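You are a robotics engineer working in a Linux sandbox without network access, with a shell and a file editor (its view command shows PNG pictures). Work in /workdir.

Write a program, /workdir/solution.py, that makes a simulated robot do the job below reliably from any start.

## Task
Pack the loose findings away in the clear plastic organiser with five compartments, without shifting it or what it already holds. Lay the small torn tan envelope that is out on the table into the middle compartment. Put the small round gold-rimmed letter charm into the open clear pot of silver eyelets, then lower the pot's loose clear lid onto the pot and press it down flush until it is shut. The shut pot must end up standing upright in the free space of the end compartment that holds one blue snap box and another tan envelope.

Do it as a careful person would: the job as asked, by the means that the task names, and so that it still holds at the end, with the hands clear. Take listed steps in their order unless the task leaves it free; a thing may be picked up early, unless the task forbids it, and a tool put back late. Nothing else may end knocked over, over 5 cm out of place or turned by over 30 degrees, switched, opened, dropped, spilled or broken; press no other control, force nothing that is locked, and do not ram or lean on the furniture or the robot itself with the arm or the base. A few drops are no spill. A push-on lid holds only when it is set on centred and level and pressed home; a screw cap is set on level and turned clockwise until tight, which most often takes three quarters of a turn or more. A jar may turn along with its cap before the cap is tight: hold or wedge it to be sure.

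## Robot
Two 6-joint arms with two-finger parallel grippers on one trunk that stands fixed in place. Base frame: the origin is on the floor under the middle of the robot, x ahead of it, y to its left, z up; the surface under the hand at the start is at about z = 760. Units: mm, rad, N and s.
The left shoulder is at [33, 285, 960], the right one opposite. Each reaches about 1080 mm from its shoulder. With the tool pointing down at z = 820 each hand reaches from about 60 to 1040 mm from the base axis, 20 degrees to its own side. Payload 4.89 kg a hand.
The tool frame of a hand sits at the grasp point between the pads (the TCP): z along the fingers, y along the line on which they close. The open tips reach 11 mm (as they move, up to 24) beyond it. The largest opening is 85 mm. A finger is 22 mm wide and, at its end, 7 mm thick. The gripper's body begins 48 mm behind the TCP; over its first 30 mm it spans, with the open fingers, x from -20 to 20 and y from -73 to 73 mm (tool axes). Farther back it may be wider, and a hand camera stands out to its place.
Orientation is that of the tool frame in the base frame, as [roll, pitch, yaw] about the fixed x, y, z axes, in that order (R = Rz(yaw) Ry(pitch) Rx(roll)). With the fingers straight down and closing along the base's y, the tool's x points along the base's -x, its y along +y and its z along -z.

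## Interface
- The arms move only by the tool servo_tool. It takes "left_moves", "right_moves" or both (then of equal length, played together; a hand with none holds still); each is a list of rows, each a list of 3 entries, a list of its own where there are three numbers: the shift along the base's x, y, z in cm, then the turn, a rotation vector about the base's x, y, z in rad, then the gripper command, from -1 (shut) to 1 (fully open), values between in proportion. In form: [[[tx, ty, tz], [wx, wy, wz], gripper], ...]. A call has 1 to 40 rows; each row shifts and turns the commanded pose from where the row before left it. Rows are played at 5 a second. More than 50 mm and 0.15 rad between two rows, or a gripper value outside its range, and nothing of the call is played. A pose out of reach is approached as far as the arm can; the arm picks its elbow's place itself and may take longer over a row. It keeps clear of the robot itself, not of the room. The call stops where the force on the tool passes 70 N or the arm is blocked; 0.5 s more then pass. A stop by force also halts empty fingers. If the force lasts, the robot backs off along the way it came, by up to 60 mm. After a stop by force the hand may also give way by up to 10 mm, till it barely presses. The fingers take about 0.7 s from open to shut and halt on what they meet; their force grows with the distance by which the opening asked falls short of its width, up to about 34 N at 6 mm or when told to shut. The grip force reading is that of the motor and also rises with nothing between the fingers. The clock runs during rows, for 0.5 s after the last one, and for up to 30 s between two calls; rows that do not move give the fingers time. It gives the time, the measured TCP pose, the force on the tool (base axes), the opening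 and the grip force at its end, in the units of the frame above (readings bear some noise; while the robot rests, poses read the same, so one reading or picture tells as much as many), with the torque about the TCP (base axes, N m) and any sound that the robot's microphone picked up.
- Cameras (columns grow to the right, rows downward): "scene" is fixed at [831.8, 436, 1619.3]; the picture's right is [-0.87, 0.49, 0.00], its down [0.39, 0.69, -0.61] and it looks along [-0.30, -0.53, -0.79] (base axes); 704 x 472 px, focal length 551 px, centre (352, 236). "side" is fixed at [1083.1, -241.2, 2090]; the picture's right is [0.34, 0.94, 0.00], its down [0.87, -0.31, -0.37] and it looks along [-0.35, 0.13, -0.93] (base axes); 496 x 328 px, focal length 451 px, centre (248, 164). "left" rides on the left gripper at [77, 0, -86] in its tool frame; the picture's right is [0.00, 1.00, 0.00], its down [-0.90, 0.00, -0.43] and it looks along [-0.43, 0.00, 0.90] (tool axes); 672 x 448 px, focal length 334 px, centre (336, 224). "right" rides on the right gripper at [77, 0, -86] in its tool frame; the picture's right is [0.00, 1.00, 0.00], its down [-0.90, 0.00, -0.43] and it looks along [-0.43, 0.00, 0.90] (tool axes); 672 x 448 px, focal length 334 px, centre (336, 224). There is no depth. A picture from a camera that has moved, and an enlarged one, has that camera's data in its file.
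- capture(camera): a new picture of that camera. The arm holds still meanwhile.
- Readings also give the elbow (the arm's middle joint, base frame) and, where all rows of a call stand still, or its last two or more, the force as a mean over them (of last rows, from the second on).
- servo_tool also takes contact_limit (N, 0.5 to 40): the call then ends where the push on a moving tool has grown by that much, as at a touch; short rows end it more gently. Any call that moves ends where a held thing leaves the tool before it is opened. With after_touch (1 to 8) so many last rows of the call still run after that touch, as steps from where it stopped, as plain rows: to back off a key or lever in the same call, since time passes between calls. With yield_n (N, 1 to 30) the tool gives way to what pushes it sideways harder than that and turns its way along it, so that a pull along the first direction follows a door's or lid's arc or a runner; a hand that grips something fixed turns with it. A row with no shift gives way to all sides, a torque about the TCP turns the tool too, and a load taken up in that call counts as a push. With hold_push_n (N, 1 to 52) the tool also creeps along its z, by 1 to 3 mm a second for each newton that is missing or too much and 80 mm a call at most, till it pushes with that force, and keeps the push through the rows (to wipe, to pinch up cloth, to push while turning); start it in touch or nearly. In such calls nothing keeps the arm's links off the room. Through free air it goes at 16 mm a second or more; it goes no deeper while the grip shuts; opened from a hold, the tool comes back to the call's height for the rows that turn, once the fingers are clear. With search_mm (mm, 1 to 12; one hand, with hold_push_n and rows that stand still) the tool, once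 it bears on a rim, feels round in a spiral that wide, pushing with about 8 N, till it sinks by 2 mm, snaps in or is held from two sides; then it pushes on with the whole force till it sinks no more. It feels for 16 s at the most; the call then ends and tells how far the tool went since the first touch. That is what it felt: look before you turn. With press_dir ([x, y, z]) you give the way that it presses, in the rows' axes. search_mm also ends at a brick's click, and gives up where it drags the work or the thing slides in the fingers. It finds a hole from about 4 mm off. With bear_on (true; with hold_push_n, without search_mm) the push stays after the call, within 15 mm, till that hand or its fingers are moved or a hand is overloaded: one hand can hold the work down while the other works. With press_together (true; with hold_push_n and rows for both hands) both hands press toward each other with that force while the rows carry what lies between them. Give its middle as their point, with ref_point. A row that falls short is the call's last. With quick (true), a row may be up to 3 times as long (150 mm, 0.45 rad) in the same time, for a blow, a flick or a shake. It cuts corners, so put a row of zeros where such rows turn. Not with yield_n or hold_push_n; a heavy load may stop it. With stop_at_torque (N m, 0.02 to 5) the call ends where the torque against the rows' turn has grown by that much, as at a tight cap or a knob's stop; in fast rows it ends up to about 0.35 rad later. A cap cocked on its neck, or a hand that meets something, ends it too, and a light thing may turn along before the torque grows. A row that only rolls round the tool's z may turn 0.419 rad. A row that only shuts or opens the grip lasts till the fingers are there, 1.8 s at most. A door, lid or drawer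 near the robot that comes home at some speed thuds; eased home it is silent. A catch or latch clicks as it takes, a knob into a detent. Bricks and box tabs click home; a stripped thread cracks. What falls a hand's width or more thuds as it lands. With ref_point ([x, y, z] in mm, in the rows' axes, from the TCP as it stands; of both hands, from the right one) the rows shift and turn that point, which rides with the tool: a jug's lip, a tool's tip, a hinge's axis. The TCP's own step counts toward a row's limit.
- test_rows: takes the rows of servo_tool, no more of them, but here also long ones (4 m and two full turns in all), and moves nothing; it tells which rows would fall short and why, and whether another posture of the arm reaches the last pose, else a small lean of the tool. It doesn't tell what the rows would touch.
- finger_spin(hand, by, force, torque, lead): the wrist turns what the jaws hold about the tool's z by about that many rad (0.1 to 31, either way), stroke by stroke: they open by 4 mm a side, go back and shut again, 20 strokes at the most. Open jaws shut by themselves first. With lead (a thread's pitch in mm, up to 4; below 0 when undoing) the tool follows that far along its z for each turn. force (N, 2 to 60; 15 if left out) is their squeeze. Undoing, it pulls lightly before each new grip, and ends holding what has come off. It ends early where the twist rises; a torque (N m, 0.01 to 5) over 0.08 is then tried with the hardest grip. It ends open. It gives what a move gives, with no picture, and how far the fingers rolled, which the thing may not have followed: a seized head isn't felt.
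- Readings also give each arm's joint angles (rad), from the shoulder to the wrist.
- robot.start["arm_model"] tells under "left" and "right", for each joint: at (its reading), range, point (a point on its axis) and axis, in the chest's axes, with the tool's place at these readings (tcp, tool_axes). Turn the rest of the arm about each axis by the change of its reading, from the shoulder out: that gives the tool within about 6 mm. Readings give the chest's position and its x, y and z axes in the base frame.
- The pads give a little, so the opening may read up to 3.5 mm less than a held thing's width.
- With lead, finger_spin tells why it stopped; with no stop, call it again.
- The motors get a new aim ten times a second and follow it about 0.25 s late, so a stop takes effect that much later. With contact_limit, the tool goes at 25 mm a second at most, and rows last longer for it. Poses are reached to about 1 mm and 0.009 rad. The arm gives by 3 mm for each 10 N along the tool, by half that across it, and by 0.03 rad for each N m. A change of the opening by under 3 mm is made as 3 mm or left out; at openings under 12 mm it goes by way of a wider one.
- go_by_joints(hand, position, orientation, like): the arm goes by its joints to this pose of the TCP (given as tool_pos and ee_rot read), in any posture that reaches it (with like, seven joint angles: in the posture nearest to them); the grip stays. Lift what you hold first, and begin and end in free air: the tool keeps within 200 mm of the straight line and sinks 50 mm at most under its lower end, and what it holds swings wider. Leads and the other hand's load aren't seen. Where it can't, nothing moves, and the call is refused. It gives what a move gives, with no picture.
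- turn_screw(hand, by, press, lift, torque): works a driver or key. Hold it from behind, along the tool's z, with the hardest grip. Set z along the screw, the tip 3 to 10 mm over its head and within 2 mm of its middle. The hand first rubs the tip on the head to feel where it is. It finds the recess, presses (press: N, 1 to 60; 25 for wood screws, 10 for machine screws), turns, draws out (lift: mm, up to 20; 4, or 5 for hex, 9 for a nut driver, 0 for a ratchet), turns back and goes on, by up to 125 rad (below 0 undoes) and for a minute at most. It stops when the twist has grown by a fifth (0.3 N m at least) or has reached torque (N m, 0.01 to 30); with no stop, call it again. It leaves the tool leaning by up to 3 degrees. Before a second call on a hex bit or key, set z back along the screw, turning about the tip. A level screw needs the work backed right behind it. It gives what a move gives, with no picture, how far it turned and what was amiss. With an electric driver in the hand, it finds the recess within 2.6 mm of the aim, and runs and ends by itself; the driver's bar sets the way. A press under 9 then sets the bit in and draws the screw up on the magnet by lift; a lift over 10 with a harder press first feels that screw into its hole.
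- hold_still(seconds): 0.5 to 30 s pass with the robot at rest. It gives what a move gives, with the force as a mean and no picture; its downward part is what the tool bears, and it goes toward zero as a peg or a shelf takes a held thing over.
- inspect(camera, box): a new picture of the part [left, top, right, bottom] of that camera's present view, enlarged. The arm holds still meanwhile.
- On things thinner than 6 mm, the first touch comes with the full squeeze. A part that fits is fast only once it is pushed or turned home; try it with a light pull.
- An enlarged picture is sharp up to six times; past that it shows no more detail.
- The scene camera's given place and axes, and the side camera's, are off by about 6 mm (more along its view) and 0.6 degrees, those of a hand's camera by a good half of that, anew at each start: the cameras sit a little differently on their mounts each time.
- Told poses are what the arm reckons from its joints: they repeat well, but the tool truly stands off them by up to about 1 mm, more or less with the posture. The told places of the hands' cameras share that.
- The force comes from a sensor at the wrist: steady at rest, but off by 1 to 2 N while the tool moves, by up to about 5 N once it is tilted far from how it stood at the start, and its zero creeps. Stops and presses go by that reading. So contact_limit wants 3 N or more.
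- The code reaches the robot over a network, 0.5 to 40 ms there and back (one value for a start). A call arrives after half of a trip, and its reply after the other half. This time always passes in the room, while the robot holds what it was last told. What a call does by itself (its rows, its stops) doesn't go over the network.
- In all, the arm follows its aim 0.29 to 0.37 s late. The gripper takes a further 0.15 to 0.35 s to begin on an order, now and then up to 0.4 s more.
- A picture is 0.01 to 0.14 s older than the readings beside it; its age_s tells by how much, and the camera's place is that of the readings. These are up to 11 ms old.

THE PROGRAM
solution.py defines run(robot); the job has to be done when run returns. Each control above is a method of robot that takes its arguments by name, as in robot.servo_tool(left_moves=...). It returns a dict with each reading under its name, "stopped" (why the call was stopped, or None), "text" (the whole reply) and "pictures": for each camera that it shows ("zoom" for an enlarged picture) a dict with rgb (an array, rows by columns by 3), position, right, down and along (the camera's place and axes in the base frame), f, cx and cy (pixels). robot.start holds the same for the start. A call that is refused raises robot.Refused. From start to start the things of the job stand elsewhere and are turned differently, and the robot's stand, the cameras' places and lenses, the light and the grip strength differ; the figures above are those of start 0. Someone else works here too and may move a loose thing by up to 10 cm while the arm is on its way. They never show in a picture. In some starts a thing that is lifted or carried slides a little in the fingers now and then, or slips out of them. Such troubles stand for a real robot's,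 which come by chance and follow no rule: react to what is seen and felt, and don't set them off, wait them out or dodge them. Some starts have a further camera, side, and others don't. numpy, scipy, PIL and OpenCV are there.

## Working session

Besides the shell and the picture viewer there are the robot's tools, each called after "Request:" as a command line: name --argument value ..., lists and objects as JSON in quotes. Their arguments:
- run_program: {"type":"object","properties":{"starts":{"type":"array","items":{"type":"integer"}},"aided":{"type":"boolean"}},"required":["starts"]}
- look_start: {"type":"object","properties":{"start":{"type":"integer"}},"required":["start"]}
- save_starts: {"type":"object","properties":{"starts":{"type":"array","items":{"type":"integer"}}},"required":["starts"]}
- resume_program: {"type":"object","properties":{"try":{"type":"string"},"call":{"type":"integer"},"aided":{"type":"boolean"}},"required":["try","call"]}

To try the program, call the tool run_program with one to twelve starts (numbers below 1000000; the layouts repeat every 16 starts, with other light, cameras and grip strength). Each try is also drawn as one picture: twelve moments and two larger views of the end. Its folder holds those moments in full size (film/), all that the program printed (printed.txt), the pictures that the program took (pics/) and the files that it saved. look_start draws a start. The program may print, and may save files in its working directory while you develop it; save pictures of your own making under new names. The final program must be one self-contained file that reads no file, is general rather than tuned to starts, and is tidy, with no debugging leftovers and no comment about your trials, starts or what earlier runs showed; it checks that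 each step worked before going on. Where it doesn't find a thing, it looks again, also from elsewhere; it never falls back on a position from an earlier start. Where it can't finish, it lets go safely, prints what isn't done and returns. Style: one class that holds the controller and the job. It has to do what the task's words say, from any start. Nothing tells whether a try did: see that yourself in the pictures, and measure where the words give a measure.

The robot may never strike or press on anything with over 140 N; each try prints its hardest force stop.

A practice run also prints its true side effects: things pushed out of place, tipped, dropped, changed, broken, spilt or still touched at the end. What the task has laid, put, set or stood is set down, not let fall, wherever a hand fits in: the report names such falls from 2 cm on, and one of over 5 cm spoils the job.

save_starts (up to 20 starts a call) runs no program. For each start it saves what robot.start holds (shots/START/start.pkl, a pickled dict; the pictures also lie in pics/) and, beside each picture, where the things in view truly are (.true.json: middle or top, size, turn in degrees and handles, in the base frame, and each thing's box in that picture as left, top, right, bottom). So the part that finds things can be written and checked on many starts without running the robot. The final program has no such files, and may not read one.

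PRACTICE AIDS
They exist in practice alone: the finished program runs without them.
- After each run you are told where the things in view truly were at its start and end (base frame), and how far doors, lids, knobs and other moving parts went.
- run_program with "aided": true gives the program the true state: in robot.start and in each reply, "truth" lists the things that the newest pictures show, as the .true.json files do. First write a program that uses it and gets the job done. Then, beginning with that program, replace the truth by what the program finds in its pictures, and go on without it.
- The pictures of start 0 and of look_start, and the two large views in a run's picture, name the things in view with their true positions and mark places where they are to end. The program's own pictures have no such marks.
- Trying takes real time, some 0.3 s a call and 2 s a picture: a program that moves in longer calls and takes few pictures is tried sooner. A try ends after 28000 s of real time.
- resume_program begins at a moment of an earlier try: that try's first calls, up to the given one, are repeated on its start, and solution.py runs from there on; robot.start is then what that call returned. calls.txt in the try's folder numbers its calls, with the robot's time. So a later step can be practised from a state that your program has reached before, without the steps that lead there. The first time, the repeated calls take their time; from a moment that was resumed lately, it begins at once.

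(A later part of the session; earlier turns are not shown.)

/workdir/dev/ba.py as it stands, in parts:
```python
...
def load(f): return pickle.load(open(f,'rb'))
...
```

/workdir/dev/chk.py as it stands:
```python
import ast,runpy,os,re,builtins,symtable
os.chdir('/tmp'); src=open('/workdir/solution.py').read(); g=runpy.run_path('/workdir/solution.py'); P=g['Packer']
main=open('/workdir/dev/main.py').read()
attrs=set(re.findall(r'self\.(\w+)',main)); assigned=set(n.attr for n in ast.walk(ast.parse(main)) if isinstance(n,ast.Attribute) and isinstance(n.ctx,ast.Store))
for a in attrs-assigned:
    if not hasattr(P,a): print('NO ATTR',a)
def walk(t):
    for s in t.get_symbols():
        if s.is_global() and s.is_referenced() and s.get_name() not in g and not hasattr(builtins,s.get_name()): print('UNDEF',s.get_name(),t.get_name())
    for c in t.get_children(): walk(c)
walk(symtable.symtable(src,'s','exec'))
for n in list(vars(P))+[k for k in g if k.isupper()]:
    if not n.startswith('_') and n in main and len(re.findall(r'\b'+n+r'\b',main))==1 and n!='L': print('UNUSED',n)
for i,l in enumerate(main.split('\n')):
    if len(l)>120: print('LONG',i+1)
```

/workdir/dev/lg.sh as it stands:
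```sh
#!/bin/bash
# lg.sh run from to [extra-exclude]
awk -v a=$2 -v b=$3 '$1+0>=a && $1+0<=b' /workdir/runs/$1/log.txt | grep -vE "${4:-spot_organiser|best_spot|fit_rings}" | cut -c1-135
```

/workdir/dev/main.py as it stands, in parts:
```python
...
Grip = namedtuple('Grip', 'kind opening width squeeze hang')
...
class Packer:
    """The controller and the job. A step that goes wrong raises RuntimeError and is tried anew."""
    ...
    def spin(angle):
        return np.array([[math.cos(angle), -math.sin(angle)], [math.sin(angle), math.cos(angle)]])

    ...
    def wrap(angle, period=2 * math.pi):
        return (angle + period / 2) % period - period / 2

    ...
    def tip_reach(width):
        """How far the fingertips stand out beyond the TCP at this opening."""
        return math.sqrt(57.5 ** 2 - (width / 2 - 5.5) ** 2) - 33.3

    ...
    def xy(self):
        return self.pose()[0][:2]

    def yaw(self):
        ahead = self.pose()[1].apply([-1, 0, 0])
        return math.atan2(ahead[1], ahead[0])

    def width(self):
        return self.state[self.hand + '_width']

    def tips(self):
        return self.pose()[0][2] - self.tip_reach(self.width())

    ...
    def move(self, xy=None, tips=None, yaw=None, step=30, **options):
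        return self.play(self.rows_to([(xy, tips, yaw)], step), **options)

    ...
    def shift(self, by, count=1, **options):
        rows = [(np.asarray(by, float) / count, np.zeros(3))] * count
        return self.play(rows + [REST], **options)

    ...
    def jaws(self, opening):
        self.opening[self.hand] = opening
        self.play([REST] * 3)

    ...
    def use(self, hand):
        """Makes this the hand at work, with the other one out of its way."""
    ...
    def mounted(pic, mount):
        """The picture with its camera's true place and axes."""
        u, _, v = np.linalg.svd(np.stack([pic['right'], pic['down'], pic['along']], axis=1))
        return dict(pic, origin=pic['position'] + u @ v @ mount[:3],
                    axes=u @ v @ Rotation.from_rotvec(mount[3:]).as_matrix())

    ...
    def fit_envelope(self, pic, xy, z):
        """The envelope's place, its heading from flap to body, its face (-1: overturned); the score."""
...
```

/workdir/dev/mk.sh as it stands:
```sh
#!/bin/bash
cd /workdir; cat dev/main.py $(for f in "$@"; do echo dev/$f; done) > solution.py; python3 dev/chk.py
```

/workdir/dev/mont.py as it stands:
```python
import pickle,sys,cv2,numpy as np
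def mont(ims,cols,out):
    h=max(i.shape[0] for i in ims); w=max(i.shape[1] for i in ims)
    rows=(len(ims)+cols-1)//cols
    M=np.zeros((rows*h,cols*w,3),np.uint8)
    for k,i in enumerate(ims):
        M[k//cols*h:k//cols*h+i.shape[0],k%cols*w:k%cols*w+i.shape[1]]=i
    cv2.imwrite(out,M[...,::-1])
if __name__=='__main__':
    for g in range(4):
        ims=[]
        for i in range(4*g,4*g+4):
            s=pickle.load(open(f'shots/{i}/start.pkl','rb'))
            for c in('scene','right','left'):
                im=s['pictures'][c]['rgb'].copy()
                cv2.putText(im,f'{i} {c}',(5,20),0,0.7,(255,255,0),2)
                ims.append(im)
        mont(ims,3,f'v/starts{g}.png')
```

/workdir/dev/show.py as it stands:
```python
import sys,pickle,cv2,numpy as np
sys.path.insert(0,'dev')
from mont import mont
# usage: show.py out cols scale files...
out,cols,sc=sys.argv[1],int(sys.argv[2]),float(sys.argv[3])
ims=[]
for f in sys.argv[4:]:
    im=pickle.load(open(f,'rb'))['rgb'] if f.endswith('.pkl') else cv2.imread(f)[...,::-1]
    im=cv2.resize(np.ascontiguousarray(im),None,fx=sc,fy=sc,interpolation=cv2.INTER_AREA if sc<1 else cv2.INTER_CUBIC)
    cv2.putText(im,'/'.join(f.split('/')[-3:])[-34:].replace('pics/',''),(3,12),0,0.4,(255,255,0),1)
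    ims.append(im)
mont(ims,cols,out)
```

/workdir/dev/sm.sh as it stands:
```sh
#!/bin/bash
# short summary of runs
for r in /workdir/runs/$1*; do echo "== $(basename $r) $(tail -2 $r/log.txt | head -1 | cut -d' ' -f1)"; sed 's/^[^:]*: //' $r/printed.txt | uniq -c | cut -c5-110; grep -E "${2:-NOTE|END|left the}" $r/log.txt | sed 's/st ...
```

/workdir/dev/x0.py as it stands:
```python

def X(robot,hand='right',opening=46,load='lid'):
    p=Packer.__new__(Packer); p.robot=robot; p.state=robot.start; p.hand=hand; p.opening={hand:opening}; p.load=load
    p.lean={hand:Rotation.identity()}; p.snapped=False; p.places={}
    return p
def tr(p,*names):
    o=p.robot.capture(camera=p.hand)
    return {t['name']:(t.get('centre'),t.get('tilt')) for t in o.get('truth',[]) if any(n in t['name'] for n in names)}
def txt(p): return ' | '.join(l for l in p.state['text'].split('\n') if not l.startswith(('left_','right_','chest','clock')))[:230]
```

Request:
run_program --starts '[3,4,5,7,8,9]' --aided true

```text
start 3: the program ran to its end; ended at 269 s after 171 calls; force stops 0; side effects: none; picture: runs/029_start3/film.png
truly, at the start (base frame, mm): torn envelope middle [685.0, 340.0, 765.0], turned -30.0 degrees; organiser third bay top [798.0, 149.0, 762.0], turned -90.0 degrees; letter charm middle [590.0, -232.0, 761.0], turned 22.0 degrees; eyelet pot middle [498.0, 41.0, 773.0], turned -109.0 degrees; organiser fifth bay top [798.0, 41.0, 762.0], turned -90.0 degrees; jet button middle [728.0, 283.0, 773.0], turned -70.0 degrees; brass button middle [736.0, 275.0, 774.0], turned -70.0 degrees; navy button middle [737.0, 261.0, 774.0], turned -70.0 degrees; green button middle [749.0, 282.0, 774.0], turned -70.0 degrees; gem jar lid middle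 [729.0, 203.0, 782.0], turned -90.0 degrees; maroon button middle [760.0, 281.0, 774.0], turned -70.0 degrees; cream button middle [761.0, 262.0, 774.0], turned -70.0 degrees; purple gem jar middle [742.0, 203.0, 782.0], turned -90.0 degrees; black button middle [771.0, 281.0, 773.0], turned -70.0 degrees; brad box middle [750.0, 262.0, 767.0], turned -90.0 degrees; topaz gem jar middle [762.0, 203.0, 782.0], turned -90.0 degrees
truly, at the end (base frame, mm): torn envelope middle [786.0, 148.0, 769.0], turned -89.0 degrees; organiser third bay top [798.0, 149.0, 762.0], turned -90.0 degrees; letter charm middle [745.0, 42.0, 776.0], turned 38.0 degrees; eyelet pot middle [746.0, 40.0, 775.0], turned -111.0 degrees; organiser fifth bay top [798.0, 41.0, 762.0], turned -90.0 degrees
truly, parts that move: teal setter grip slides from 0 (shut) to 40 (open) mm: -0 at the start, -0 to -0 on the way, -0 at the end; yellow setter grip slides from 0 (shut) to 40 (open) mm: -0 at the start, -0 to -0 on the way, -0 at the end; organiser lid turns from 0 (shut) to 144 (open) degrees: 144.1 at the start, 144.1 to 144.2 on the way, 144.2 at the end; red setter grip slides from 0 (shut) to 40 (open) mm: -0 at the start, -0 to -0 on the way, -0 at the end
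All is packed.

start 4: the program ran to its end; ended at 331 s after 210 calls; force stops 0; side effects: none; picture: runs/029_start4/film.png
truly, at the start (base frame, mm): torn envelope middle [543.0, 198.0, 765.0], turned -150.0 degrees; organiser third bay top [748.0, 99.0, 762.0], turned -90.0 degrees; letter charm middle [610.0, -116.0, 761.0], turned 41.0 degrees; eyelet pot middle [535.0, -336.0, 773.0], turned 47.0 degrees; organiser fifth bay top [748.0, -9.0, 762.0], turned -90.0 degrees; black eyelet middle [734.0, -434.0, 770.0], turned -90.0 degrees; eyelet dish middle [750.0, -430.0, 772.0], turned -90.0 degrees; gem jar lid middle [679.0, 153.0, 782.0], turned -90.0 degrees; setting mat middle [730.0, -235.0, 761.0], turned -88.0 degrees; purple gem jar middle [692.0, 153.0, 782.0], turned -90.0 degrees; eyelet pot lid middle [553.0, 20.0, 762.0], turned -90.0 degrees; sorting dish middle [885.0, -430.0, 772.0], turned -90.0 degrees; topaz gem jar middle [712.0, 153.0, 782.0], turned -90.0 degrees; navy button middle [687.0, 211.0, 774.0], turned -70.0 degrees; brass button middle [686.0, 225.0, 774.0], turned -70.0 degrees; amber gem jar middle [732.0, 153.0, 782.0], turned -90.0 degrees
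truly, at the end (base frame, mm): torn envelope middle [734.0, 101.0, 770.0], turned 90.0 degrees; organiser third bay top [748.0, 99.0, 762.0], turned -90.0 degrees; letter charm middle [692.0, -11.0, 776.0], turned 49.0 degrees; eyelet pot middle [697.0, -10.0, 775.0], turned 47.0 degrees; organiser fifth bay top [748.0, -9.0, 762.0], turned -90.0 degrees
truly, parts that move: bead scale tare button slides from 0 (shut) to 2 (open) mm: -0 at the start, -0 to -0 on the way, -0 at the end; yellow setter grip slides from 0 (shut) to 40 (open) mm: -0 at the start, -0 to -0 on the way, -0 at the end; organiser lid turns from 0 (shut) to 144 (open) degrees: 144.1 at the start, 144.1 to 144.2 on the way, 144.2 at the end; red setter grip slides from 0 (shut) to 40 (open) mm: -0 at the start, -0 to -0 on the way, -0 at the end; teal setter grip slides from 0 (shut) to 40 (open) mm: -0 at the start, -0 to -0 on the way, -0 at the end
lay the envelope into the middle compartment: the fingers missed the envelope
lay the envelope into the middle compartment: the envelope slipped out of the fingers
All is packed.

start 5: the program ran to its end; ended at 451 s after 265 calls; force stops 0; side effects: none; picture: runs/029_start5/film.png
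truly, at the start (base frame, mm): torn envelope middle [508.0, -14.0, 765.0], turned -141.0 degrees; organiser third bay top [798.0, 49.0, 762.0], turned -90.0 degrees; letter charm middle [483.0, -156.0, 761.0], turned 131.0 degrees; eyelet pot middle [656.0, -310.0, 773.0], turned 14.0 degrees; organiser fifth bay top [798.0, -59.0, 762.0], turned -90.0 degrees; eyelet pot lid middle [603.0, -30.0, 762.0], turned -90.0 degrees; gem jar lid middle [729.0, 103.0, 782.0], turned -90.0 degrees; purple gem jar middle [742.0, 103.0, 782.0], turned -90.0 degrees; topaz gem jar middle [762.0, 103.0, 782.0], turned -90.0 degrees; brass button middle [736.0, 175.0, 774.0], turned -70.0 degrees; gold star snap box middle [757.0, -5.0, 773.0], turned -91.0 degrees; ribbon slide middle [757.0, 48.0, 763.0], turned -90.0 degrees; green button middle [749.0, 182.0, 774.0], turned -70.0 degrees; brad box middle [749.0, 162.0, 767.0], turned -90.0 degrees; cream button middle [761.0, 162.0, 774.0], turned -70.0 degrees; amber gem jar middle [782.0, 103.0, 782.0], turned -90.0 degrees
truly, at the end (base frame, mm): torn envelope middle [565.0, 3.0, 765.0], turned -108.0 degrees; organiser third bay top [798.0, 49.0, 762.0], turned -90.0 degrees; letter charm middle [745.0, -59.0, 776.0], turned 118.0 degrees; eyelet pot middle [746.0, -60.0, 775.0], turned -7.0 degrees; organiser fifth bay top [798.0, -59.0, 762.0], turned -90.0 degrees
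truly, parts that move: yellow setter grip slides from 0 (shut) to 40 (open) mm: -0 at the start, -0 to -0 on the way, -0 at the end; organiser lid turns from 0 (shut) to 144 (open) degrees: 144.1 at the start, 144.1 to 144.2 on the way, 144.2 at the end; red setter grip slides from 0 (shut) to 40 (open) mm: -0 at the start, -0 to -0 on the way, -0 at the end; teal setter grip slides from 0 (shut) to 40 (open) mm: -0 at the start, -0 to -0 on the way, -0 at the end
lay the envelope into the middle compartment: the envelope slipped out of the fingers
lay the envelope into the middle compartment: no bare table was felt beside the envelope
lay the envelope into the middle compartment: no bare table was felt beside the envelope
lay the envelope into the middle compartment: no bare table was felt beside the envelope
lay the envelope into the middle compartment: no bare table was felt beside the envelope
lay the envelope into the middle compartment: no bare table was felt beside the envelope
lay the envelope into the middle compartment: the fingers met something on the way down to the envelope
lay the envelope into the middle compartment: the fingers met something on the way down to the envelope
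lay the envelope into the middle compartment: the fingers met something on the way down to the envelope
lay the envelope into the middle compartment: no bare table was felt beside the envelope
lay the envelope into the middle compartment: no bare table was felt beside the envelope
lay the envelope into the middle compartment: no bare table was felt beside the envelope
Not done: lay the envelope into the middle compartment

start 7: the program ran to its end; ended at 2136 s after 1645 calls; force stops 0; side effects: none; picture: runs/029_start7/film.png
truly, at the start (base frame, mm): torn envelope middle [661.0, 336.0, 765.0], turned -26.0 degrees; organiser third bay top [798.0, 99.0, 762.0], turned -90.0 degrees; letter charm middle [639.0, -279.0, 761.0], turned -29.0 degrees; eyelet pot middle [452.0, 35.0, 773.0], turned -31.0 degrees; organiser fifth bay top [798.0, -9.0, 762.0], turned -90.0 degrees; brass button middle [736.0, 225.0, 774.0], turned -70.0 degrees; navy button middle [737.0, 211.0, 774.0], turned -70.0 degrees; gem jar lid middle [729.0, 153.0, 782.0], turned -90.0 degrees; green button middle [749.0, 232.0, 774.0], turned -70.0 degrees; purple gem jar middle [742.0, 153.0, 782.0], turned -90.0 degrees; maroon button middle [760.0, 231.0, 774.0], turned -70.0 degrees; cream button middle [761.0, 212.0, 774.0], turned -70.0 degrees; brad box middle [750.0, 212.0, 767.0], turned -90.0 degrees; black button middle [771.0, 231.0, 773.0], turned -70.0 degrees; topaz gem jar middle [762.0, 153.0, 782.0], turned -90.0 degrees; amber gem jar middle [782.0, 153.0, 782.0], turned -90.0 degrees
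truly, at the end (base frame, mm): torn envelope middle [785.0, 97.0, 769.0], turned -90.0 degrees; organiser third bay top [798.0, 99.0, 762.0], turned -90.0 degrees; letter charm middle [742.0, -6.0, 776.0], turned -23.0 degrees; eyelet pot middle [746.0, -8.0, 775.0], turned -31.0 degrees; organiser fifth bay top [798.0, -9.0, 762.0], turned -90.0 degrees
truly, parts that move: yellow setter grip slides from 0 (shut) to 40 (open) mm: -0 at the start, -0 to -0 on the way, -0 at the end; teal setter grip slides from 0 (shut) to 40 (open) mm: -0 at the start, -0 to -0 on the way, -0 at the end; red setter grip slides from 0 (shut) to 40 (open) mm: -0 at the start, -0 to -0 on the way, -0 at the end; organiser lid turns from 0 (shut) to 144 (open) degrees: 144.1 at the start, 144.1 to 144.1 on the way, 144.1 at the end; press lever turns from -48 (shut) to 1 (open) degrees: -48 at the start, -48 to -48 on the way, -48 at the end; bead scale tare button slides from 0 (shut) to 2 (open) mm: -0 at the start, -0 to -0 on the way, -0 at the end
lay the envelope into the middle compartment: the envelope slipped out of the fingers
lay the envelope into the middle compartment: the envelope slipped out of the fingers
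lay the envelope into the middle compartment: the envelope slipped out of the fingers
put the charm into the pot: the charm slipped out of the fingers
put the charm into the pot: the fingers missed the charm
shut the pot: the lid is not to be made out in the fingers
shut the pot: the pot is nowhere to be seen
shut the pot: the pot is nowhere to be seen
stand the pot in the end compartment: the pot is nowhere to be seen
stand the pot in the end compartment: the pot is nowhere to be seen
stand the pot in the end compartment: the pot is nowhere to be seen
stand the pot in the end compartment: the pot is nowhere to be seen
stand the pot in the end compartment: the pot is nowhere to be seen
stand the pot in the end compartment: the pot is nowhere to be seen
stand the pot in the end compartment: the pot is nowhere to be seen
stand the pot in the end compartment: the pot is nowhere to be seen
stand the pot in the end compartment: the pot is nowhere to be seen
stand the pot in the end compartment: the pot is nowhere to be seen
stand the pot in the end compartment: the pot is nowhere to be seen
All is packed.

start 8: the program ran to its end; ended at 307 s after 196 calls; force stops 0; side effects: none; picture: runs/029_start8/film.png
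truly, at the start (base frame, mm): torn envelope middle [529.0, 208.0, 765.0], turned 44.0 degrees; organiser third bay top [848.0, 99.0, 762.0], turned -90.0 degrees; letter charm middle [518.0, -346.0, 761.0], turned -103.0 degrees; eyelet pot middle [504.0, -19.0, 773.0], turned -177.0 degrees; organiser fifth bay top [848.0, -9.0, 762.0], turned -90.0 degrees; setting mat middle [830.0, -235.0, 761.0], turned -89.0 degrees; eyelet pot lid middle [653.0, 20.0, 762.0], turned -90.0 degrees; eyelet dish middle [850.0, -430.0, 772.0], turned -90.0 degrees; pewter flower snap box middle [855.0, -12.0, 773.0], turned -90.0 degrees; brass button middle [786.0, 225.0, 774.0], turned -70.0 degrees; gem jar lid middle [779.0, 153.0, 782.0], turned -90.0 degrees; purple gem jar middle [792.0, 153.0, 782.0], turned -90.0 degrees; maroon button middle [810.0, 231.0, 774.0], turned -70.0 degrees; brad box middle [800.0, 212.0, 767.0], turned -90.0 degrees; cream button middle [811.0, 212.0, 774.0], turned -70.0 degrees; gold star snap box middle [807.0, 45.0, 773.0], turned -91.0 degrees
truly, at the end (base frame, mm): torn envelope middle [834.0, 101.0, 769.0], turned 91.0 degrees; organiser third bay top [848.0, 99.0, 762.0], turned -90.0 degrees; letter charm middle [796.0, -9.0, 776.0], turned -102.0 degrees; eyelet pot middle [795.0, -10.0, 775.0], turned -179.0 degrees; organiser fifth bay top [848.0, -9.0, 762.0], turned -90.0 degrees
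truly, parts that move: teal setter grip slides from 0 (shut) to 40 (open) mm: -0 at the start, -0 to -0 on the way, -0 at the end; yellow setter grip slides from 0 (shut) to 40 (open) mm: -0 at the start, -0 to -0 on the way, -0 at the end; organiser lid turns from 0 (shut) to 144 (open) degrees: 144.1 at the start, 144.1 to 144.2 on the way, 144.2 at the end
lay the envelope into the middle compartment: the envelope slipped out of the fingers
All is packed.

start 9: the program ran to its end; ended at 507 s after 315 calls; force stops 0; side effects: none; picture: runs/029_start9/film.png
truly, at the start (base frame, mm): torn envelope middle [476.0, 288.0, 765.0], turned 126.0 degrees; organiser third bay top [748.0, 49.0, 762.0], turned -90.0 degrees; letter charm middle [670.0, -426.0, 761.0], turned -4.0 degrees; eyelet pot middle [444.0, -255.0, 773.0], turned -60.0 degrees; organiser fifth bay top [748.0, -59.0, 762.0], turned -90.0 degrees; eyelet dish middle [750.0, -480.0, 772.0], turned -90.0 degrees; brass eyelet middle [757.0, -495.0, 770.0], turned -90.0 degrees; setting mat middle [730.0, -285.0, 761.0], turned -88.0 degrees; sorting dish middle [885.0, -480.0, 772.0], turned -90.0 degrees; navy button middle [687.0, 161.0, 774.0], turned -70.0 degrees; gem jar lid middle [679.0, 103.0, 782.0], turned -90.0 degrees; green button middle [699.0, 182.0, 774.0], turned -70.0 degrees; maroon button middle [710.0, 182.0, 774.0], turned -70.0 degrees; purple gem jar middle [692.0, 103.0, 782.0], turned -90.0 degrees; blue leather blank middle [885.0, -358.0, 761.0], turned -59.0 degrees; cream button middle [711.0, 162.0, 774.0], turned -70.0 degrees
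truly, at the end (base frame, mm): torn envelope middle [731.0, 48.0, 766.0], turned 177.0 degrees; organiser third bay top [748.0, 49.0, 762.0], turned -90.0 degrees; letter charm middle [697.0, -53.0, 776.0], turned 12.0 degrees; eyelet pot middle [696.0, -59.0, 775.0], turned -64.0 degrees; organiser fifth bay top [748.0, -59.0, 762.0], turned -90.0 degrees; press lever middle [801.0, 540.0, 902.0], turned to -48.0 degrees (shut -48.0, open 1.0)
truly, parts that move: bead scale tare button slides from 0 (shut) to 2 (open) mm: -0 at the start, -0 to -0 on the way, -0 at the end; press lever turns from -48 (shut) to 1 (open) degrees: -48 at the start, -48 to -48 on the way, -48 at the end; yellow setter grip slides from 0 (shut) to 40 (open) mm: -0 at the start, -0 to -0 on the way, -0 at the end; organiser lid turns from 0 (shut) to 144 (open) degrees: 144.1 at the start, 144.1 to 144.2 on the way, 144.2 at the end; red setter grip slides from 0 (shut) to 40 (open) mm: -0 at the start, -0 to -0 on the way, -0 at the end; teal setter grip slides from 0 (shut) to 40 (open) mm: -0 at the start, -0 to -0 on the way, -0 at the end
lay the envelope into the middle compartment: the fingers missed the envelope
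lay the envelope into the middle compartment: the envelope slipped out of the fingers
lay the envelope into the middle compartment: the envelope slipped out of the fingers
lay the envelope into the middle compartment: the envelope has slid in the fingers
lay the envelope into the middle compartment: the envelope slipped out of the fingers
lay the envelope into the middle compartment: the envelope has slid in the fingers
lay the envelope into the middle compartment: the envelope has slid in the fingers
lay the envelope into the middle compartment: the envelope has slid in the fingers
All is packed.
```

```bash
cd /workdir; dev/sm.sh 029
```

```text
== 029_start3 255s
  1 All is packed.
92s NOTE aside 0.75 45.95 -1.60 -1.57 0.75 TRUE [2.50 0.61 4.69] 0
END envelope [-12, 107, 7] t0; charm [-53, 1, 14] t3; pot [-52, -1, 13] t0; lid [-50, -1, 27] t0
== 029_start4 317s
  1 the fingers missed the envelope
  1 the envelope slipped out of the fingers
  1 All is packed.
112s TEXT [595.30 189.20] 768.40 row 8 (left hand)
136s NOTE aside 1.51 46.91 1.61 -1.58 0.81 TRUE [-2.20 0.29 3.84] 0
END envelope [-14, 110, 8] t7; charm [-56, -2, 14] t4; pot [-51, -1, 13] t0; lid [-49, -1, 26] t0
== 029_start5 437s
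  1 the envelope slipped out of the fingers
  5 no bare table was felt beside the envelope
  3 the fingers met something on the way down to the envelope
  3 no bare table was felt beside the envelope
  1 lay the envelope into the middle compartment
94s TEXT [593.10 27.30] 797.60 row 8 (left hand)
END envelope [-233, 62, 3] t0; charm [-53, 0, 14] t4; pot [-52, -1, 13] t0; lid [-49, -2, 26] t0
== 029_start7 2121s
  3 the envelope slipped out of the fingers
  1 the charm slipped out of the fingers
  1 the fingers missed the charm
  1 the lid is not to be made out in the fingers
 13 the pot is nowhere to be seen
  1 All is packed.
91s TEXT [650.20 236.20] 768.95 row 5 (left hand)
113s TEXT [642.50 184.10] 769.55 row 4 (left hand)
137s TEXT [638.60 99.70] 769.15 row 6 (left hand)
160s NOTE aside 1.45 46.40 -1.56 -1.58 0.75 TRUE [0.29 1.00 5.39] 0
238s TEXT [496.70 -38.20] 770.84 row 10 (right hand)
END envelope [-13, 106, 7] t0; charm [-56, 3, 14] t5; pot [-52, 1, 13] t0; lid [-49, 1, 26] t0
== 029_start8 303s
  1 the envelope slipped out of the fingers
  1 All is packed.
90s NOTE aside 1.08 45.84 -1.64 1.57 0.74 TRUE [1.20 0.30 3.98] 2
92s TEXT [733.20 98.70] 815.81 row 5 (left hand)
116s NOTE aside 1.03 46.88 1.61 -1.58 0.81 TRUE [-1.89 -0.82 4.59] 0
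END envelope [-14, 110, 7] t6; charm [-52, 0, 14] t6; pot [-53, -1, 13] t0; lid [-50, -1, 26] t0
== 029_start9 493s
  1 the fingers missed the envelope
  2 the envelope slipped out of the fingers
  1 the envelope has slid in the fingers
  1 the envelope slipped out of the fingers
  3 the envelope has slid in the fingers
  1 All is packed.
124s TEXT [586.10 49.40] 769.36 row 10 (left hand)
148s NOTE aside 1.57 47.29 1.64 -1.57 0.79 TRUE [-4.00 0.32 5.39] 3
151s TEXT [624.80 48.00] 815.56 row 5 (left hand)
174s NOTE aside 2.94 49.91 3.08 1.57 0.73 TRUE [7.39 1.84 1.11] 176
202s TEXT [584.40 48.60] 769.10 row 2 (left hand)
225s NOTE aside 4.94 49.91 3.07 1.57 0.78 TRUE [8.90 1.38 2.68] 174
254s NOTE aside 10.11 48.08 -0.00 -1.57 0.82 TRUE [-9.30 -2.30 2.28] 174
283s NOTE aside 11.63 50.15 0.07 -1.57 0.81 TRUE [-10.11 -2.37 3.08] 172
311s NOTE aside 9.11 48.08 -0.00 -1.57 0.81 TRUE [-7.91 -1.97 2.38] 174
END envelope [-17, 107, 4] t177; charm [-51, 6, 14] t4; pot [-52, 0, 13] t0; lid [-49, 0, 26] t0
```

```bash
cd /workdir && cat > dev/x1.py <<'E'
def run(robot):
    p=Packer(robot); p.frame=np.array([1900.,0,0]); out=open('log.txt','w')
    def T(cam='scene'):
        for cam in [cam,p.hand]:
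            for t in p.robot.capture(camera=cam)['truth']:
                if t['name']=='torn envelope': return t
    p.use('left')
    G=dict(A=(Grip('envelope',60,46,42,0),0,0,1),R=(Grip('envelope',60,46,42,0),0,0.09,1),B=(Grip('envelope',44,29,25,0),6,0,0),L=(Grip('envelope',60,46,44,0),0,0,1))
    for name in 'BRABRBRAB':
        g,along,roll,sq=G[name]
        p.load=None; p.lean=Rotation.identity(); p.move(tips=max(p.tips(),850)); t=T(); log=[]
        if t['tilt']>20: break
        h=math.radians(t['yaw']-90); c=np.array(t['centre'][:2])+p.spin(h)@[along,-1.3]; yaw=p.wrap(h+sq*math.pi/2,math.pi)
        p.lean=Rotation.from_rotvec(roll*np.array([-math.sin(h),math.cos(h),0]))
        try:
            p.jaws(g.opening); p.move(c,830,yaw); p.move(c,772,step=20); p.shift([0,0,-16],12,contact_limit=3)
            sink=p.tip_reach(g.width)-p.tip_reach(g.opening); p.shift([0,0,sink-0.3-roll*(g.opening-g.width)/2]); p.jaws(g.squeeze); z=p.tips(); p.load=g; t0=p.state['clock']
            log.append(f"w{p.width()} f{p.state['left_finger_force']} z{z:.1f}")
            p.lean=Rotation.identity(); p.move(tips=772,step=10)
            for k in range(5):
                t=T('left'); d=np.array(t['centre'])-np.r_[p.xy(),p.tips()]; log.append(f"({d[2]:.0f} t{t['tilt']} a{math.degrees(p.wrap(math.radians(t['yaw'])-p.yaw(),math.pi/2)):.0f})")
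                if k<4: p.move(c+np.array([0,170])*(1-k%2),yaw=yaw-math.copysign(1,yaw)*(1-k%2),step=30)
            p.move(tips=z,step=5,contact_limit=3); r='ok'
        except RuntimeError as e: r='SLIP'
        print(name,r,*log,file=out,flush=True)
        p.load=None; p.jaws(g.opening)
    p.move(tips=850)
E
dev/mk.sh x1.py; dev/lg.sh 029_start7 265 420 "spot_org|carry|jaws|survey" | cut -c1-120 | head -48
```

```text
267s best_spot pot [452.35 35.58] 771.00 50 -> ([455.32 37.05] 1.34)
267s fit_rings [455.32 37.05 789.00] 13 3 -> ([453.65 50.17 791.15 0.000 0.000] 0.11)
267s fit_rings [455.32 37.05 786.70] 13 2 -> ([452.24 35.62 786.70 0.000 0.000] 0.95)
267s locate pot right -> ([452.24 35.62 nan] .)
267s best_spot charm [452.24 35.62 nan] 774.00 15 -> ([459.41 24.62] 0.01)
267s charm_in_pot -> False
269s best_spot charm [548.88 -124.33] 763.00 50 -> ([537.10 -168.57] 0.00)
270s best_spot charm [628.88 -124.33] 763.00 50 -> ([613.93 -95.62] 0.00)
272s best_spot charm [588.88 -55.05] 763.00 50 -> ([554.95 -37.89] 0.00)
273s best_spot charm [508.88 -55.05] 763.00 50 -> ([517.63 -49.31] 0.86)
273s best_spot charm [517.63 -49.31] 763.00 5 -> ([517.87 -49.29] 0.89)
273s locate charm right [452.24 35.62 nan] -> ([517.87 -49.29 0.000] .)
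273s best_yaw charm [517.87 -49.29 0.000] -> -0.00
281s shift 10 -> True [518.50 -48.80] 760.74 w 28.10 0.20 F 1.20 
282s shift -> False [518.50 -48.80] 760.74 w 28.10 0.00 F 0.90 
285s pick charm [517.87 -49.29 0.000] -0.00 -> None
288s fit_rings [452.24 35.62 787.70] 4 2 -> ([449.82 35.51 787.70 0.000 0.000] 0.43)
288s bring_over_pot 0.01 -> [452.24 35.62]
292s release 4 -> None
294s best_spot pot [452.24 35.62] 771.00 50 -> ([456.96 37.33] 1.28)
294s fit_rings [456.96 37.33 789.00] 13 3 -> ([453.63 33.85 789.22 0.000 0.000] 0.17)
294s fit_rings [456.96 37.33 786.70] 13 2 -> ([452.37 35.57 786.70 0.000 0.000] 0.96)
294s locate pot right -> ([452.37 35.57 nan] .)
294s best_spot charm [452.37 35.57 nan] 774.00 15 -> ([452.10 37.36] 0.89)
294s charm_in_pot -> True
296s best_spot pot [452.37 35.57] 771.00 50 -> ([456.57 36.88] 1.24)
296s fit_rings [456.57 36.88 789.00] 13 3 -> ([453.95 47.99 788.18 0.000 0.000] 0.09)
296s fit_rings [456.57 36.88 786.70] 13 2 -> ([452.40 35.35 786.70 0.000 0.000] 0.96)
296s locate pot right -> ([452.40 35.35 nan] .)
296s fit_rings [452.40 35.35 791.00] 13 5 -> ([453.50 33.61 784.31 -0.068 0.10] 0.24)
296s check_pot -> ([452.40 35.35 nan] .)
302s best_spot lid [598.50 20.20] 763.00 50 -> ([601.79 21.01] 1.15)
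302s fit_rings [601.79 21.01 765.00] 5 3 -> ([601.07 21.21 765.96 0.000 0.000] 0.95)
305s best_spot lid [601.07 21.21 0.035] 763.00 50 -> ([601.99 20.27] 1.19)
305s fit_rings [601.99 20.27 765.00] 5 3 -> ([601.04 20.50 765.74 0.000 0.000] 0.87)
305s locate lid right [452.40 35.35 nan] -> ([601.04 20.50 0.035] .)
305s best_yaw lid [601.04 20.50 0.035] -> 0.03
315s shift 10 -> True [600.10 20.40] 760.94 w 58.10 0.00 F 1.40 
316s shift -> False [600.00 19.50] 762.64 w 58.10 0.00 F 0.70 
318s pick lid [601.04 20.50 0.035] 0.03 -> None
318s best_yaw pot [452.40 35.35 nan] -> -0.00
322s fit_rings [452.40 35.35 787.70] 4 2 -> ([452.47 35.33 787.70 0.000 0.000] 0.41)
322s bring_over_pot -0.00 -> [452.40 35.35]
322s fit_rings [452.10 35.10 802.67] 4 5 -> ([449.83 32.63 802.81 0.25 0.045] 0.17)
322s held_lid RAISED RuntimeError('the lid is not to be made out in the fingers')
330s release -> None
332s best_spot pot [452.40 35.35] 771.00 50 -> ([455.77 37.17] 1.22)
332s fit_rings [455.77 37.17 789.00] 13 3 -> ([453.51 33.96 789.68 0.000 0.000] 0.16)
```

Request:
run_program --starts '[8,9]' --aided true

```text
start 8: the program ran to its end; ended at 229 s after 152 calls; force stops 0; side effects: none; picture: runs/030_start8/film.png
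truly, at the start (base frame, mm): torn envelope middle [529.0, 208.0, 765.0], turned 44.0 degrees; organiser third bay top [848.0, 99.0, 762.0], turned -90.0 degrees; letter charm middle [518.0, -346.0, 761.0], turned -103.0 degrees; eyelet pot middle [504.0, -19.0, 773.0], turned -177.0 degrees; organiser fifth bay top [848.0, -9.0, 762.0], turned -90.0 degrees; setting mat middle [830.0, -235.0, 761.0], turned -89.0 degrees; eyelet pot lid middle [653.0, 20.0, 762.0], turned -90.0 degrees; eyelet dish middle [850.0, -430.0, 772.0], turned -90.0 degrees; pewter flower snap box middle [855.0, -12.0, 773.0], turned -90.0 degrees; brass button middle [786.0, 225.0, 774.0], turned -70.0 degrees; gem jar lid middle [779.0, 153.0, 782.0], turned -90.0 degrees; purple gem jar middle [792.0, 153.0, 782.0], turned -90.0 degrees; maroon button middle [810.0, 231.0, 774.0], turned -70.0 degrees; brad box middle [800.0, 212.0, 767.0], turned -90.0 degrees; cream button middle [811.0, 212.0, 774.0], turned -70.0 degrees; gold star snap box middle [807.0, 45.0, 773.0], turned -91.0 degrees
truly, at the end (base frame, mm): torn envelope middle [524.0, 572.0, 765.0], turned 27.0 degrees; organiser third bay top [848.0, 99.0, 762.0], turned -90.0 degrees; letter charm middle [518.0, -346.0, 761.0], turned -103.0 degrees; eyelet pot middle [504.0, -19.0, 773.0], turned -177.0 degrees; organiser fifth bay top [848.0, -9.0, 762.0], turned -90.0 degrees; microfibre cloth middle [637.0, 883.0, 763.0], its own corners [[515.0, 1009.0, 763.0], [510.0, 770.0, 764.0], [752.0, 763.0, 763.0], [756.0, 1001.0, 763.0]], 100% lying open; gilding wax lid middle [850.0, 730.0, 778.0], turned -90.0 degrees; press lever middle [901.0, 590.0, 902.0], turned to -48.0 degrees (shut -48.0, open 1.0); gilding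 wax tin middle [850.0, 730.0, 770.0], turned -90.0 degrees; embossing press middle [877.0, 590.0, 792.0], turned -90.0 degrees; brass button middle [786.0, 225.0, 774.0], turned -70.0 degrees; finishing sponge middle [860.0, 850.0, 776.0]; maroon button middle [810.0, 231.0, 774.0], turned -70.0 degrees
truly, parts that move: press lever turns from -48 (shut) to 1 (open) degrees: -48 at the start, -48 to -48 on the way, -48 at the end

start 9: the program ran to its end; ended at 252 s after 166 calls; force stops 0; side effects: none; picture: runs/030_start9/film.png
truly, at the start (base frame, mm): torn envelope middle [476.0, 288.0, 765.0], turned 126.0 degrees; organiser third bay top [748.0, 49.0, 762.0], turned -90.0 degrees; letter charm middle [670.0, -426.0, 761.0], turned -4.0 degrees; eyelet pot middle [444.0, -255.0, 773.0], turned -60.0 degrees; organiser fifth bay top [748.0, -59.0, 762.0], turned -90.0 degrees; eyelet dish middle [750.0, -480.0, 772.0], turned -90.0 degrees; brass eyelet middle [757.0, -495.0, 770.0], turned -90.0 degrees; setting mat middle [730.0, -285.0, 761.0], turned -88.0 degrees; sorting dish middle [885.0, -480.0, 772.0], turned -90.0 degrees; navy button middle [687.0, 161.0, 774.0], turned -70.0 degrees; gem jar lid middle [679.0, 103.0, 782.0], turned -90.0 degrees; green button middle [699.0, 182.0, 774.0], turned -70.0 degrees; maroon button middle [710.0, 182.0, 774.0], turned -70.0 degrees; purple gem jar middle [692.0, 103.0, 782.0], turned -90.0 degrees; blue leather blank middle [885.0, -358.0, 761.0], turned -59.0 degrees; cream button middle [711.0, 162.0, 774.0], turned -70.0 degrees
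truly, at the end (base frame, mm): torn envelope middle [472.0, 498.0, 765.0], turned 102.0 degrees; organiser third bay top [748.0, 49.0, 762.0], turned -90.0 degrees; letter charm middle [670.0, -426.0, 761.0], turned -4.0 degrees; eyelet pot middle [444.0, -255.0, 773.0], turned -60.0 degrees; organiser fifth bay top [748.0, -59.0, 762.0], turned -90.0 degrees; gilding wax lid middle [750.0, 680.0, 778.0], turned -90.0 degrees; press lever middle [801.0, 540.0, 902.0], turned to -48.0 degrees (shut -48.0, open 1.0); gilding wax tin middle [750.0, 680.0, 770.0], turned -90.0 degrees; microfibre cloth middle [537.0, 833.0, 763.0], its own corners [[415.0, 959.0, 763.0], [410.0, 720.0, 764.0], [652.0, 713.0, 763.0], [656.0, 952.0, 763.0]], 100% lying open; embossing press middle [777.0, 540.0, 792.0], turned -90.0 degrees; finishing sponge middle [760.0, 800.0, 776.0]; leather balm lid middle [850.0, 690.0, 778.0], turned -90.0 degrees; leather balm tin middle [850.0, 690.0, 770.0], turned -90.0 degrees; brad box middle [699.0, 162.0, 767.0], turned -90.0 degrees
truly, parts that move: press lever turns from -48 (shut) to 1 (open) degrees: -48 at the start, -48 to -48 on the way, -48 at the end
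```

```bash
cd /workdir && cat runs/030*/log.txt
```

```text
B SLIP w28.8 f11.4 z760.3 (6 t3 a3)
R ok w45.6 f11.2 z763.1 (2 t3 a1) (2 t2 a2) (2 t2 a2) (2 t2 a1) (2 t3 a2)
A ok w45.9 f13.6 z760.2 (5 t1 a0) (5 t0 a1) (4 t1 a1) (4 t2 a1) (4 t2 a-0)
B SLIP w28.8 f11.0 z760.0 (5 t9 a1) (5 t9 a2) (5 t9 a2) (4 t9 a1)
R ok w46.5 f13.7 z762.8 (2 t4 a1) (2 t3 a1) (1 t4 a1) (2 t3 a1) (2 t3 a1)
B SLIP w28.8 f14.5 z760.2 (4 t0 a2) (5 t1 a2) (5 t1 a1)
R ok w46.5 f15.4 z762.5 (2 t5 a1) (3 t5 a0) (3 t6 a0) (2 t5 a0) (3 t5 a0)
A SLIP w45.9 f11.5 z760.3 (4 t0 a1) (5 t0 a1)
B SLIP w28.8 f10.7 z760.1
B ok w28.8 f5.6 z760.1 (6 t5 a2) (6 t5 a2) (6 t5 a2) (6 t5 a1) (6 t5 a2)
R ok w46.8 f8.8 z762.9 (3 t4 a0) (2 t4 a1) (2 t4 a1) (2 t4 a1) (3 t4 a1)
A ok w46.5 f7.9 z760.3 (5 t0 a-0) (5 t0 a-0) (5 t0 a0) (5 t0 a1) (5 t0 a1)
B SLIP w28.8 f8.5 z760.1 (5 t3 a2) (5 t7 a1)
R ok w45.9 f8.1 z763.1 (2 t3 a1) (2 t3 a0) (2 t3 a0) (2 t4 a1) (2 t3 a1)
B SLIP w28.8 f8.2 z760.1 (4 t0 a3) (4 t1 a3)
R ok w46.5 f8.2 z762.6 (1 t5 a0) (2 t5 a-0) (2 t5 a0) (2 t5 a0) (2 t5 a0)
A ok w45.6 f7.2 z760.7 (5 t2 a1) (5 t2 a1) (5 t2 a1) (4 t4 a0) (5 t4 a1)
B SLIP w28.8 f8.5 z760.5 (5 t1 a1) (5 t0 a1) (4 t1 a1)
```

```bash
cd /workdir
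dev/lg.sh 029_start7 332 480 "spot_org|carry|jaws|survey|shift" | cut -c1-120 | head -40; grep -E "^(32|3[5-9])[0-9]?\.[0-9] s inspect| (32[0-3]|3[5-9][0-9])\.[0-9] s inspect" runs/029_start7/calls.txt | head -20 | tr '\n' ';'
```

```text
332s best_spot pot [452.40 35.35] 771.00 50 -> ([455.77 37.17] 1.22)
332s fit_rings [455.77 37.17 789.00] 13 3 -> ([453.51 33.96 789.68 0.000 0.000] 0.16)
332s fit_rings [455.77 37.17 786.70] 13 2 -> ([452.20 35.64 786.70 0.000 0.000] 0.95)
332s locate pot right -> ([452.20 35.64 nan] .)
332s fit_rings [452.20 35.64 791.00] 13 5 -> ([453.42 33.87 784.19 -0.061 0.088] 0.24)
332s check_pot -> ([452.20 35.64 nan] .)
336s best_spot lid [522.60 27.80] 763.00 50 -> ([527.16 27.34] 1.00)
336s fit_rings [527.16 27.34 765.00] 5 3 -> ([526.33 27.78 765.48 0.000 0.000] 0.84)
336s locate lid right [452.20 35.64 nan] -> ([526.33 27.78 -0.035] .)
336s best_yaw lid [526.33 27.78 -0.035] -> -0.03
348s pick lid [526.33 27.78 -0.035] -0.03 -> None
348s best_yaw pot [452.20 35.64 nan] -> -0.00
350s fit_rings [452.20 35.64 787.70] 4 2 -> ([452.13 35.36 787.70 0.000 0.000] 0.33)
350s bring_over_pot -0.00 -> [452.20 35.64]
350s fit_rings [452.40 35.70 802.77] 4 5 -> ([451.70 35.13 802.30 -0.002 0.004] 0.86)
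350s held_lid -> ([451.70 35.13 802.30 -0.002 0.004] .) rel [-0.70 -0.57 4.53]
361s release -> None
362s best_spot pot [456.60 35.80] 771.00 50 -> ([473.52 35.44] 0.81)
363s best_spot pot [473.52 35.44] 771.00 25 -> ([470.75 34.52] 0.84)
363s fit_rings [470.75 34.52 789.00] 13 3 -> ([458.72 36.35 789.00 0.000 0.000] 0.21)
363s fit_rings [470.75 34.52 786.70] 13 2 -> ([458.92 37.04 786.70 0.000 0.000] 0.34)
365s best_spot pot [536.60 35.80] 771.00 50 -> ([493.47 41.96] 0.00)
366s best_spot pot [496.60 105.08] 771.00 50 -> ([468.41 66.51] 0.03)
367s best_spot pot [416.60 105.08] 771.00 50 -> ([459.17 127.81] -0.00)
369s best_spot pot [376.60 35.80] 771.00 50 -> ([423.72 30.92] -0.02)
370s best_spot pot [416.60 -33.48] 771.00 50 -> ([457.62 -51.79] -0.01)
371s best_spot pot [496.60 -33.48] 771.00 50 -> ([515.24 -68.91] 0.01)
398s best_spot pot [474.30 48.40] 771.00 50 -> ([464.55 36.75] 1.03)
399s best_spot pot [464.55 36.75] 771.00 25 -> ([466.10 36.05] 1.03)
399s fit_rings [466.10 36.05 789.00] 13 3 -> ([456.38 36.13 790.43 0.000 0.000] 0.89)
402s best_spot pot [456.38 36.13 0.000] 771.00 50 -> ([473.72 35.04] 0.82)
403s best_spot pot [473.72 35.04] 771.00 25 -> ([470.99 34.26] 0.94)
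403s fit_rings [470.99 34.26 789.00] 13 3 -> ([458.76 35.78 787.91 0.000 0.000] 0.23)
403s fit_rings [470.99 34.26 786.70] 13 2 -> ([458.71 37.05 786.70 0.000 0.000] 0.34)
406s best_spot pot [448.30 35.80] 771.00 50 -> ([462.89 37.25] 1.08)
407s best_spot pot [462.89 37.25] 771.00 25 -> ([466.46 36.64] 1.03)
407s fit_rings [466.46 36.64 789.00] 13 3 -> ([456.33 36.55 790.45 0.000 0.000] 0.90)
410s best_spot pot [456.33 36.55 0.000] 771.00 50 -> ([473.30 35.45] 0.80)
411s best_spot pot [473.30 35.45] 771.00 25 -> ([470.72 34.70] 0.88)
411s fit_rings [470.72 34.70 789.00] 13 3 -> ([458.84 35.95 788.21 0.000 0.000] 0.24)
220 322.5 s inspect;221 322.6 s inspect;242 350.4 s inspect;243 350.5 s inspect;251 362.3 s inspect;253 363.4 s inspect;254 363.4 s inspect;256 364.9 s inspect;258 366.2 s inspect;260 367.5 s inspect;262 368.8 s inspect;264 370.1 s inspect;266 371.4 s inspect;268 374.7 s inspect;269 374.7 s inspect;271 376.8 s inspect;272 376.8 s inspect;275 383.1 s inspect;276 383.1 s inspect;278 385.2 s inspect;
```

```bash
cd /workdir && python3 - <<'E'
import json,glob
fs=[]
for f in sorted(glob.glob('runs/029_start7/pics/2[0-9][0-9]_zoom.json')):
    d=json.load(open(f)); p=d['position']
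    if p[2]<915 and abs(p[0]-375)<5: fs.append(f[:-5]+'.png')
print(fs); open('/tmp/l','w').write(' '.join(fs[-4:]))
E
python3 dev/show.py /tmp/a.png 2 0.8 $(cat /tmp/l)
```

```text
['runs/029_start7/pics/224_zoom.png', 'runs/029_start7/pics/253_zoom.png', 'runs/029_start7/pics/254_zoom.png', 'runs/029_start7/pics/277_zoom.png', 'runs/029_start7/pics/278_zoom.png']
```

View /tmp/a.png

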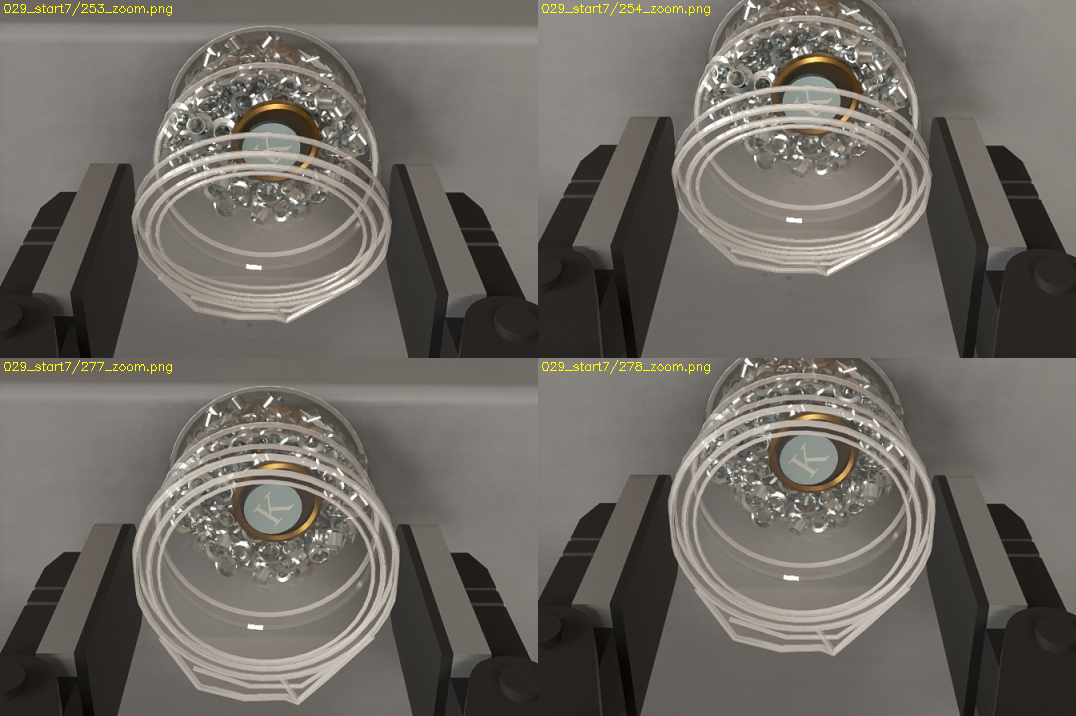

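```bash
cd /workdir && awk '$2>150 && $2<158' runs/029_start9/calls.txt | tr '\n' ';'; python3 - <<'E'
s=open('/workdir/dev/x1.py').read()
s=s.replace("p=Packer(robot); p.frame=np.array([1900.,0,0]);","p=X(robot,'left',60,None); p.lean=Rotation.identity();").replace("    p.use('left')\n","")
s=s.replace("'BRABRBRAB'","'ARNANRB'").replace("L=(Grip('envelope',60,46,44,0),0,0,1)","N=(Grip('envelope',60,46,42,0),0,-0.05,1)").replace("0,0.09,1)","0,0.05,1)")
s=s.replace("if t['tilt']>20: break","if t['tilt']<90: break\n        place,_=p.fit_envelope(p.mounted(robot.capture(camera='left')['pictures']['left'],np.zeros(6)),np.array(t['centre']),765); log.append(str(place.round(2)))")
s=s.replace("p.move(tips=max(p.tips(),850)); t=T(); log=[]","p.move(tips=max(p.tips(),850)); t=T(); log=[]; p.move(np.array(t['centre'][:2])+[30,0],850,0)")
s=s.replace("h=math.radians(t['yaw']-90); c=np.array(t['centre'][:2])+p.spin(h)@[along,-1.3]","h=place[2]; c=np.array(t['centre'][:2])+p.spin(h)@[along,1.3]").replace("roll*(g.opening","abs(roll)*(g.opening")
s=s.replace("c+np.array([0,170])*(1-k%2)","c+np.array([-60,150])*(1-k%2)")
open('/workdir/dev/x2.py','w').write(s)
E
dev/mk.sh x0.py x2.py
```

```text
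91 150.7 s servo_tool;92 151.7 s servo_tool;93 155.6 s servo_tool;94 155.6 s inspect;95 156.8 s servo_tool;96 156.8 s inspect;97 156.9 s inspect;
```

Request:
resume_program --try "029_start9" --call 93 --aided true

```text
start 9: the program ran to its end; ended at 302 s after 91 calls; force stops 0; side effects: none; picture: runs/031_start9/film.png
truly, at the start (base frame, mm): torn envelope middle [476.0, 288.0, 765.0], turned 126.0 degrees; organiser third bay top [748.0, 49.0, 762.0], turned -90.0 degrees; letter charm middle [670.0, -426.0, 761.0], turned -4.0 degrees; eyelet pot middle [444.0, -255.0, 773.0], turned -60.0 degrees; organiser fifth bay top [748.0, -59.0, 762.0], turned -90.0 degrees; eyelet dish middle [750.0, -480.0, 772.0], turned -90.0 degrees; brass eyelet middle [757.0, -495.0, 770.0], turned -90.0 degrees; setting mat middle [730.0, -285.0, 761.0], turned -88.0 degrees; sorting dish middle [885.0, -480.0, 772.0], turned -90.0 degrees; navy button middle [687.0, 161.0, 774.0], turned -70.0 degrees; gem jar lid middle [679.0, 103.0, 782.0], turned -90.0 degrees; green button middle [699.0, 182.0, 774.0], turned -70.0 degrees; maroon button middle [710.0, 182.0, 774.0], turned -70.0 degrees; purple gem jar middle [692.0, 103.0, 782.0], turned -90.0 degrees; blue leather blank middle [885.0, -358.0, 761.0], turned -59.0 degrees; cream button middle [711.0, 162.0, 774.0], turned -70.0 degrees
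truly, at the end (base frame, mm): torn envelope middle [611.0, 56.0, 762.0], turned 95.0 degrees; organiser third bay top [748.0, 49.0, 762.0], turned -90.0 degrees; letter charm middle [670.0, -426.0, 761.0], turned -4.0 degrees; eyelet pot middle [444.0, -255.0, 773.0], turned -60.0 degrees; organiser fifth bay top [748.0, -59.0, 762.0], turned -90.0 degrees; gem jar lid middle [679.0, 103.0, 782.0], turned -90.0 degrees; purple gem jar middle [692.0, 103.0, 782.0], turned -90.0 degrees; topaz gem jar middle [712.0, 103.0, 782.0], turned -90.0 degrees; ribbon slide middle [707.0, 48.0, 763.0], turned -90.0 degrees; eyelet pot lid middle [553.0, -30.0, 762.0], turned -90.0 degrees; brad box middle [699.0, 162.0, 767.0], turned -90.0 degrees; amber gem jar middle [732.0, 103.0, 782.0], turned -90.0 degrees; gold star snap box middle [707.0, -5.0, 773.0], turned -91.0 degrees; bead organiser middle [751.0, 50.0, 787.0], turned -90.0 degrees; mauve gem jar middle [752.0, 103.0, 782.0], turned -90.0 degrees; rose gem jar middle [772.0, 103.0, 782.0], turned -90.0 degrees
truly, parts that move: bead scale tare button slides from 0 (shut) to 2 (open) mm: -0 at the start, -0 to -0 on the way, -0 at the end; press lever turns from -48 (shut) to 1 (open) degrees: -48 at the start, -48 to -48 on the way, -48 at the end; yellow setter grip slides from 0 (shut) to 40 (open) mm: -0 at the start, -0 to -0 on the way, -0 at the end; organiser lid turns from 0 (shut) to 144 (open) degrees: 144.1 at the start, 144.1 to 144.1 on the way, 144.1 at the end; red setter grip slides from 0 (shut) to 40 (open) mm: -0 at the start, -0 to -0 on the way, -0 at the end; teal setter grip slides from 0 (shut) to 40 (open) mm: -0 at the start, -0 to -0 on the way, -0 at the end
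```

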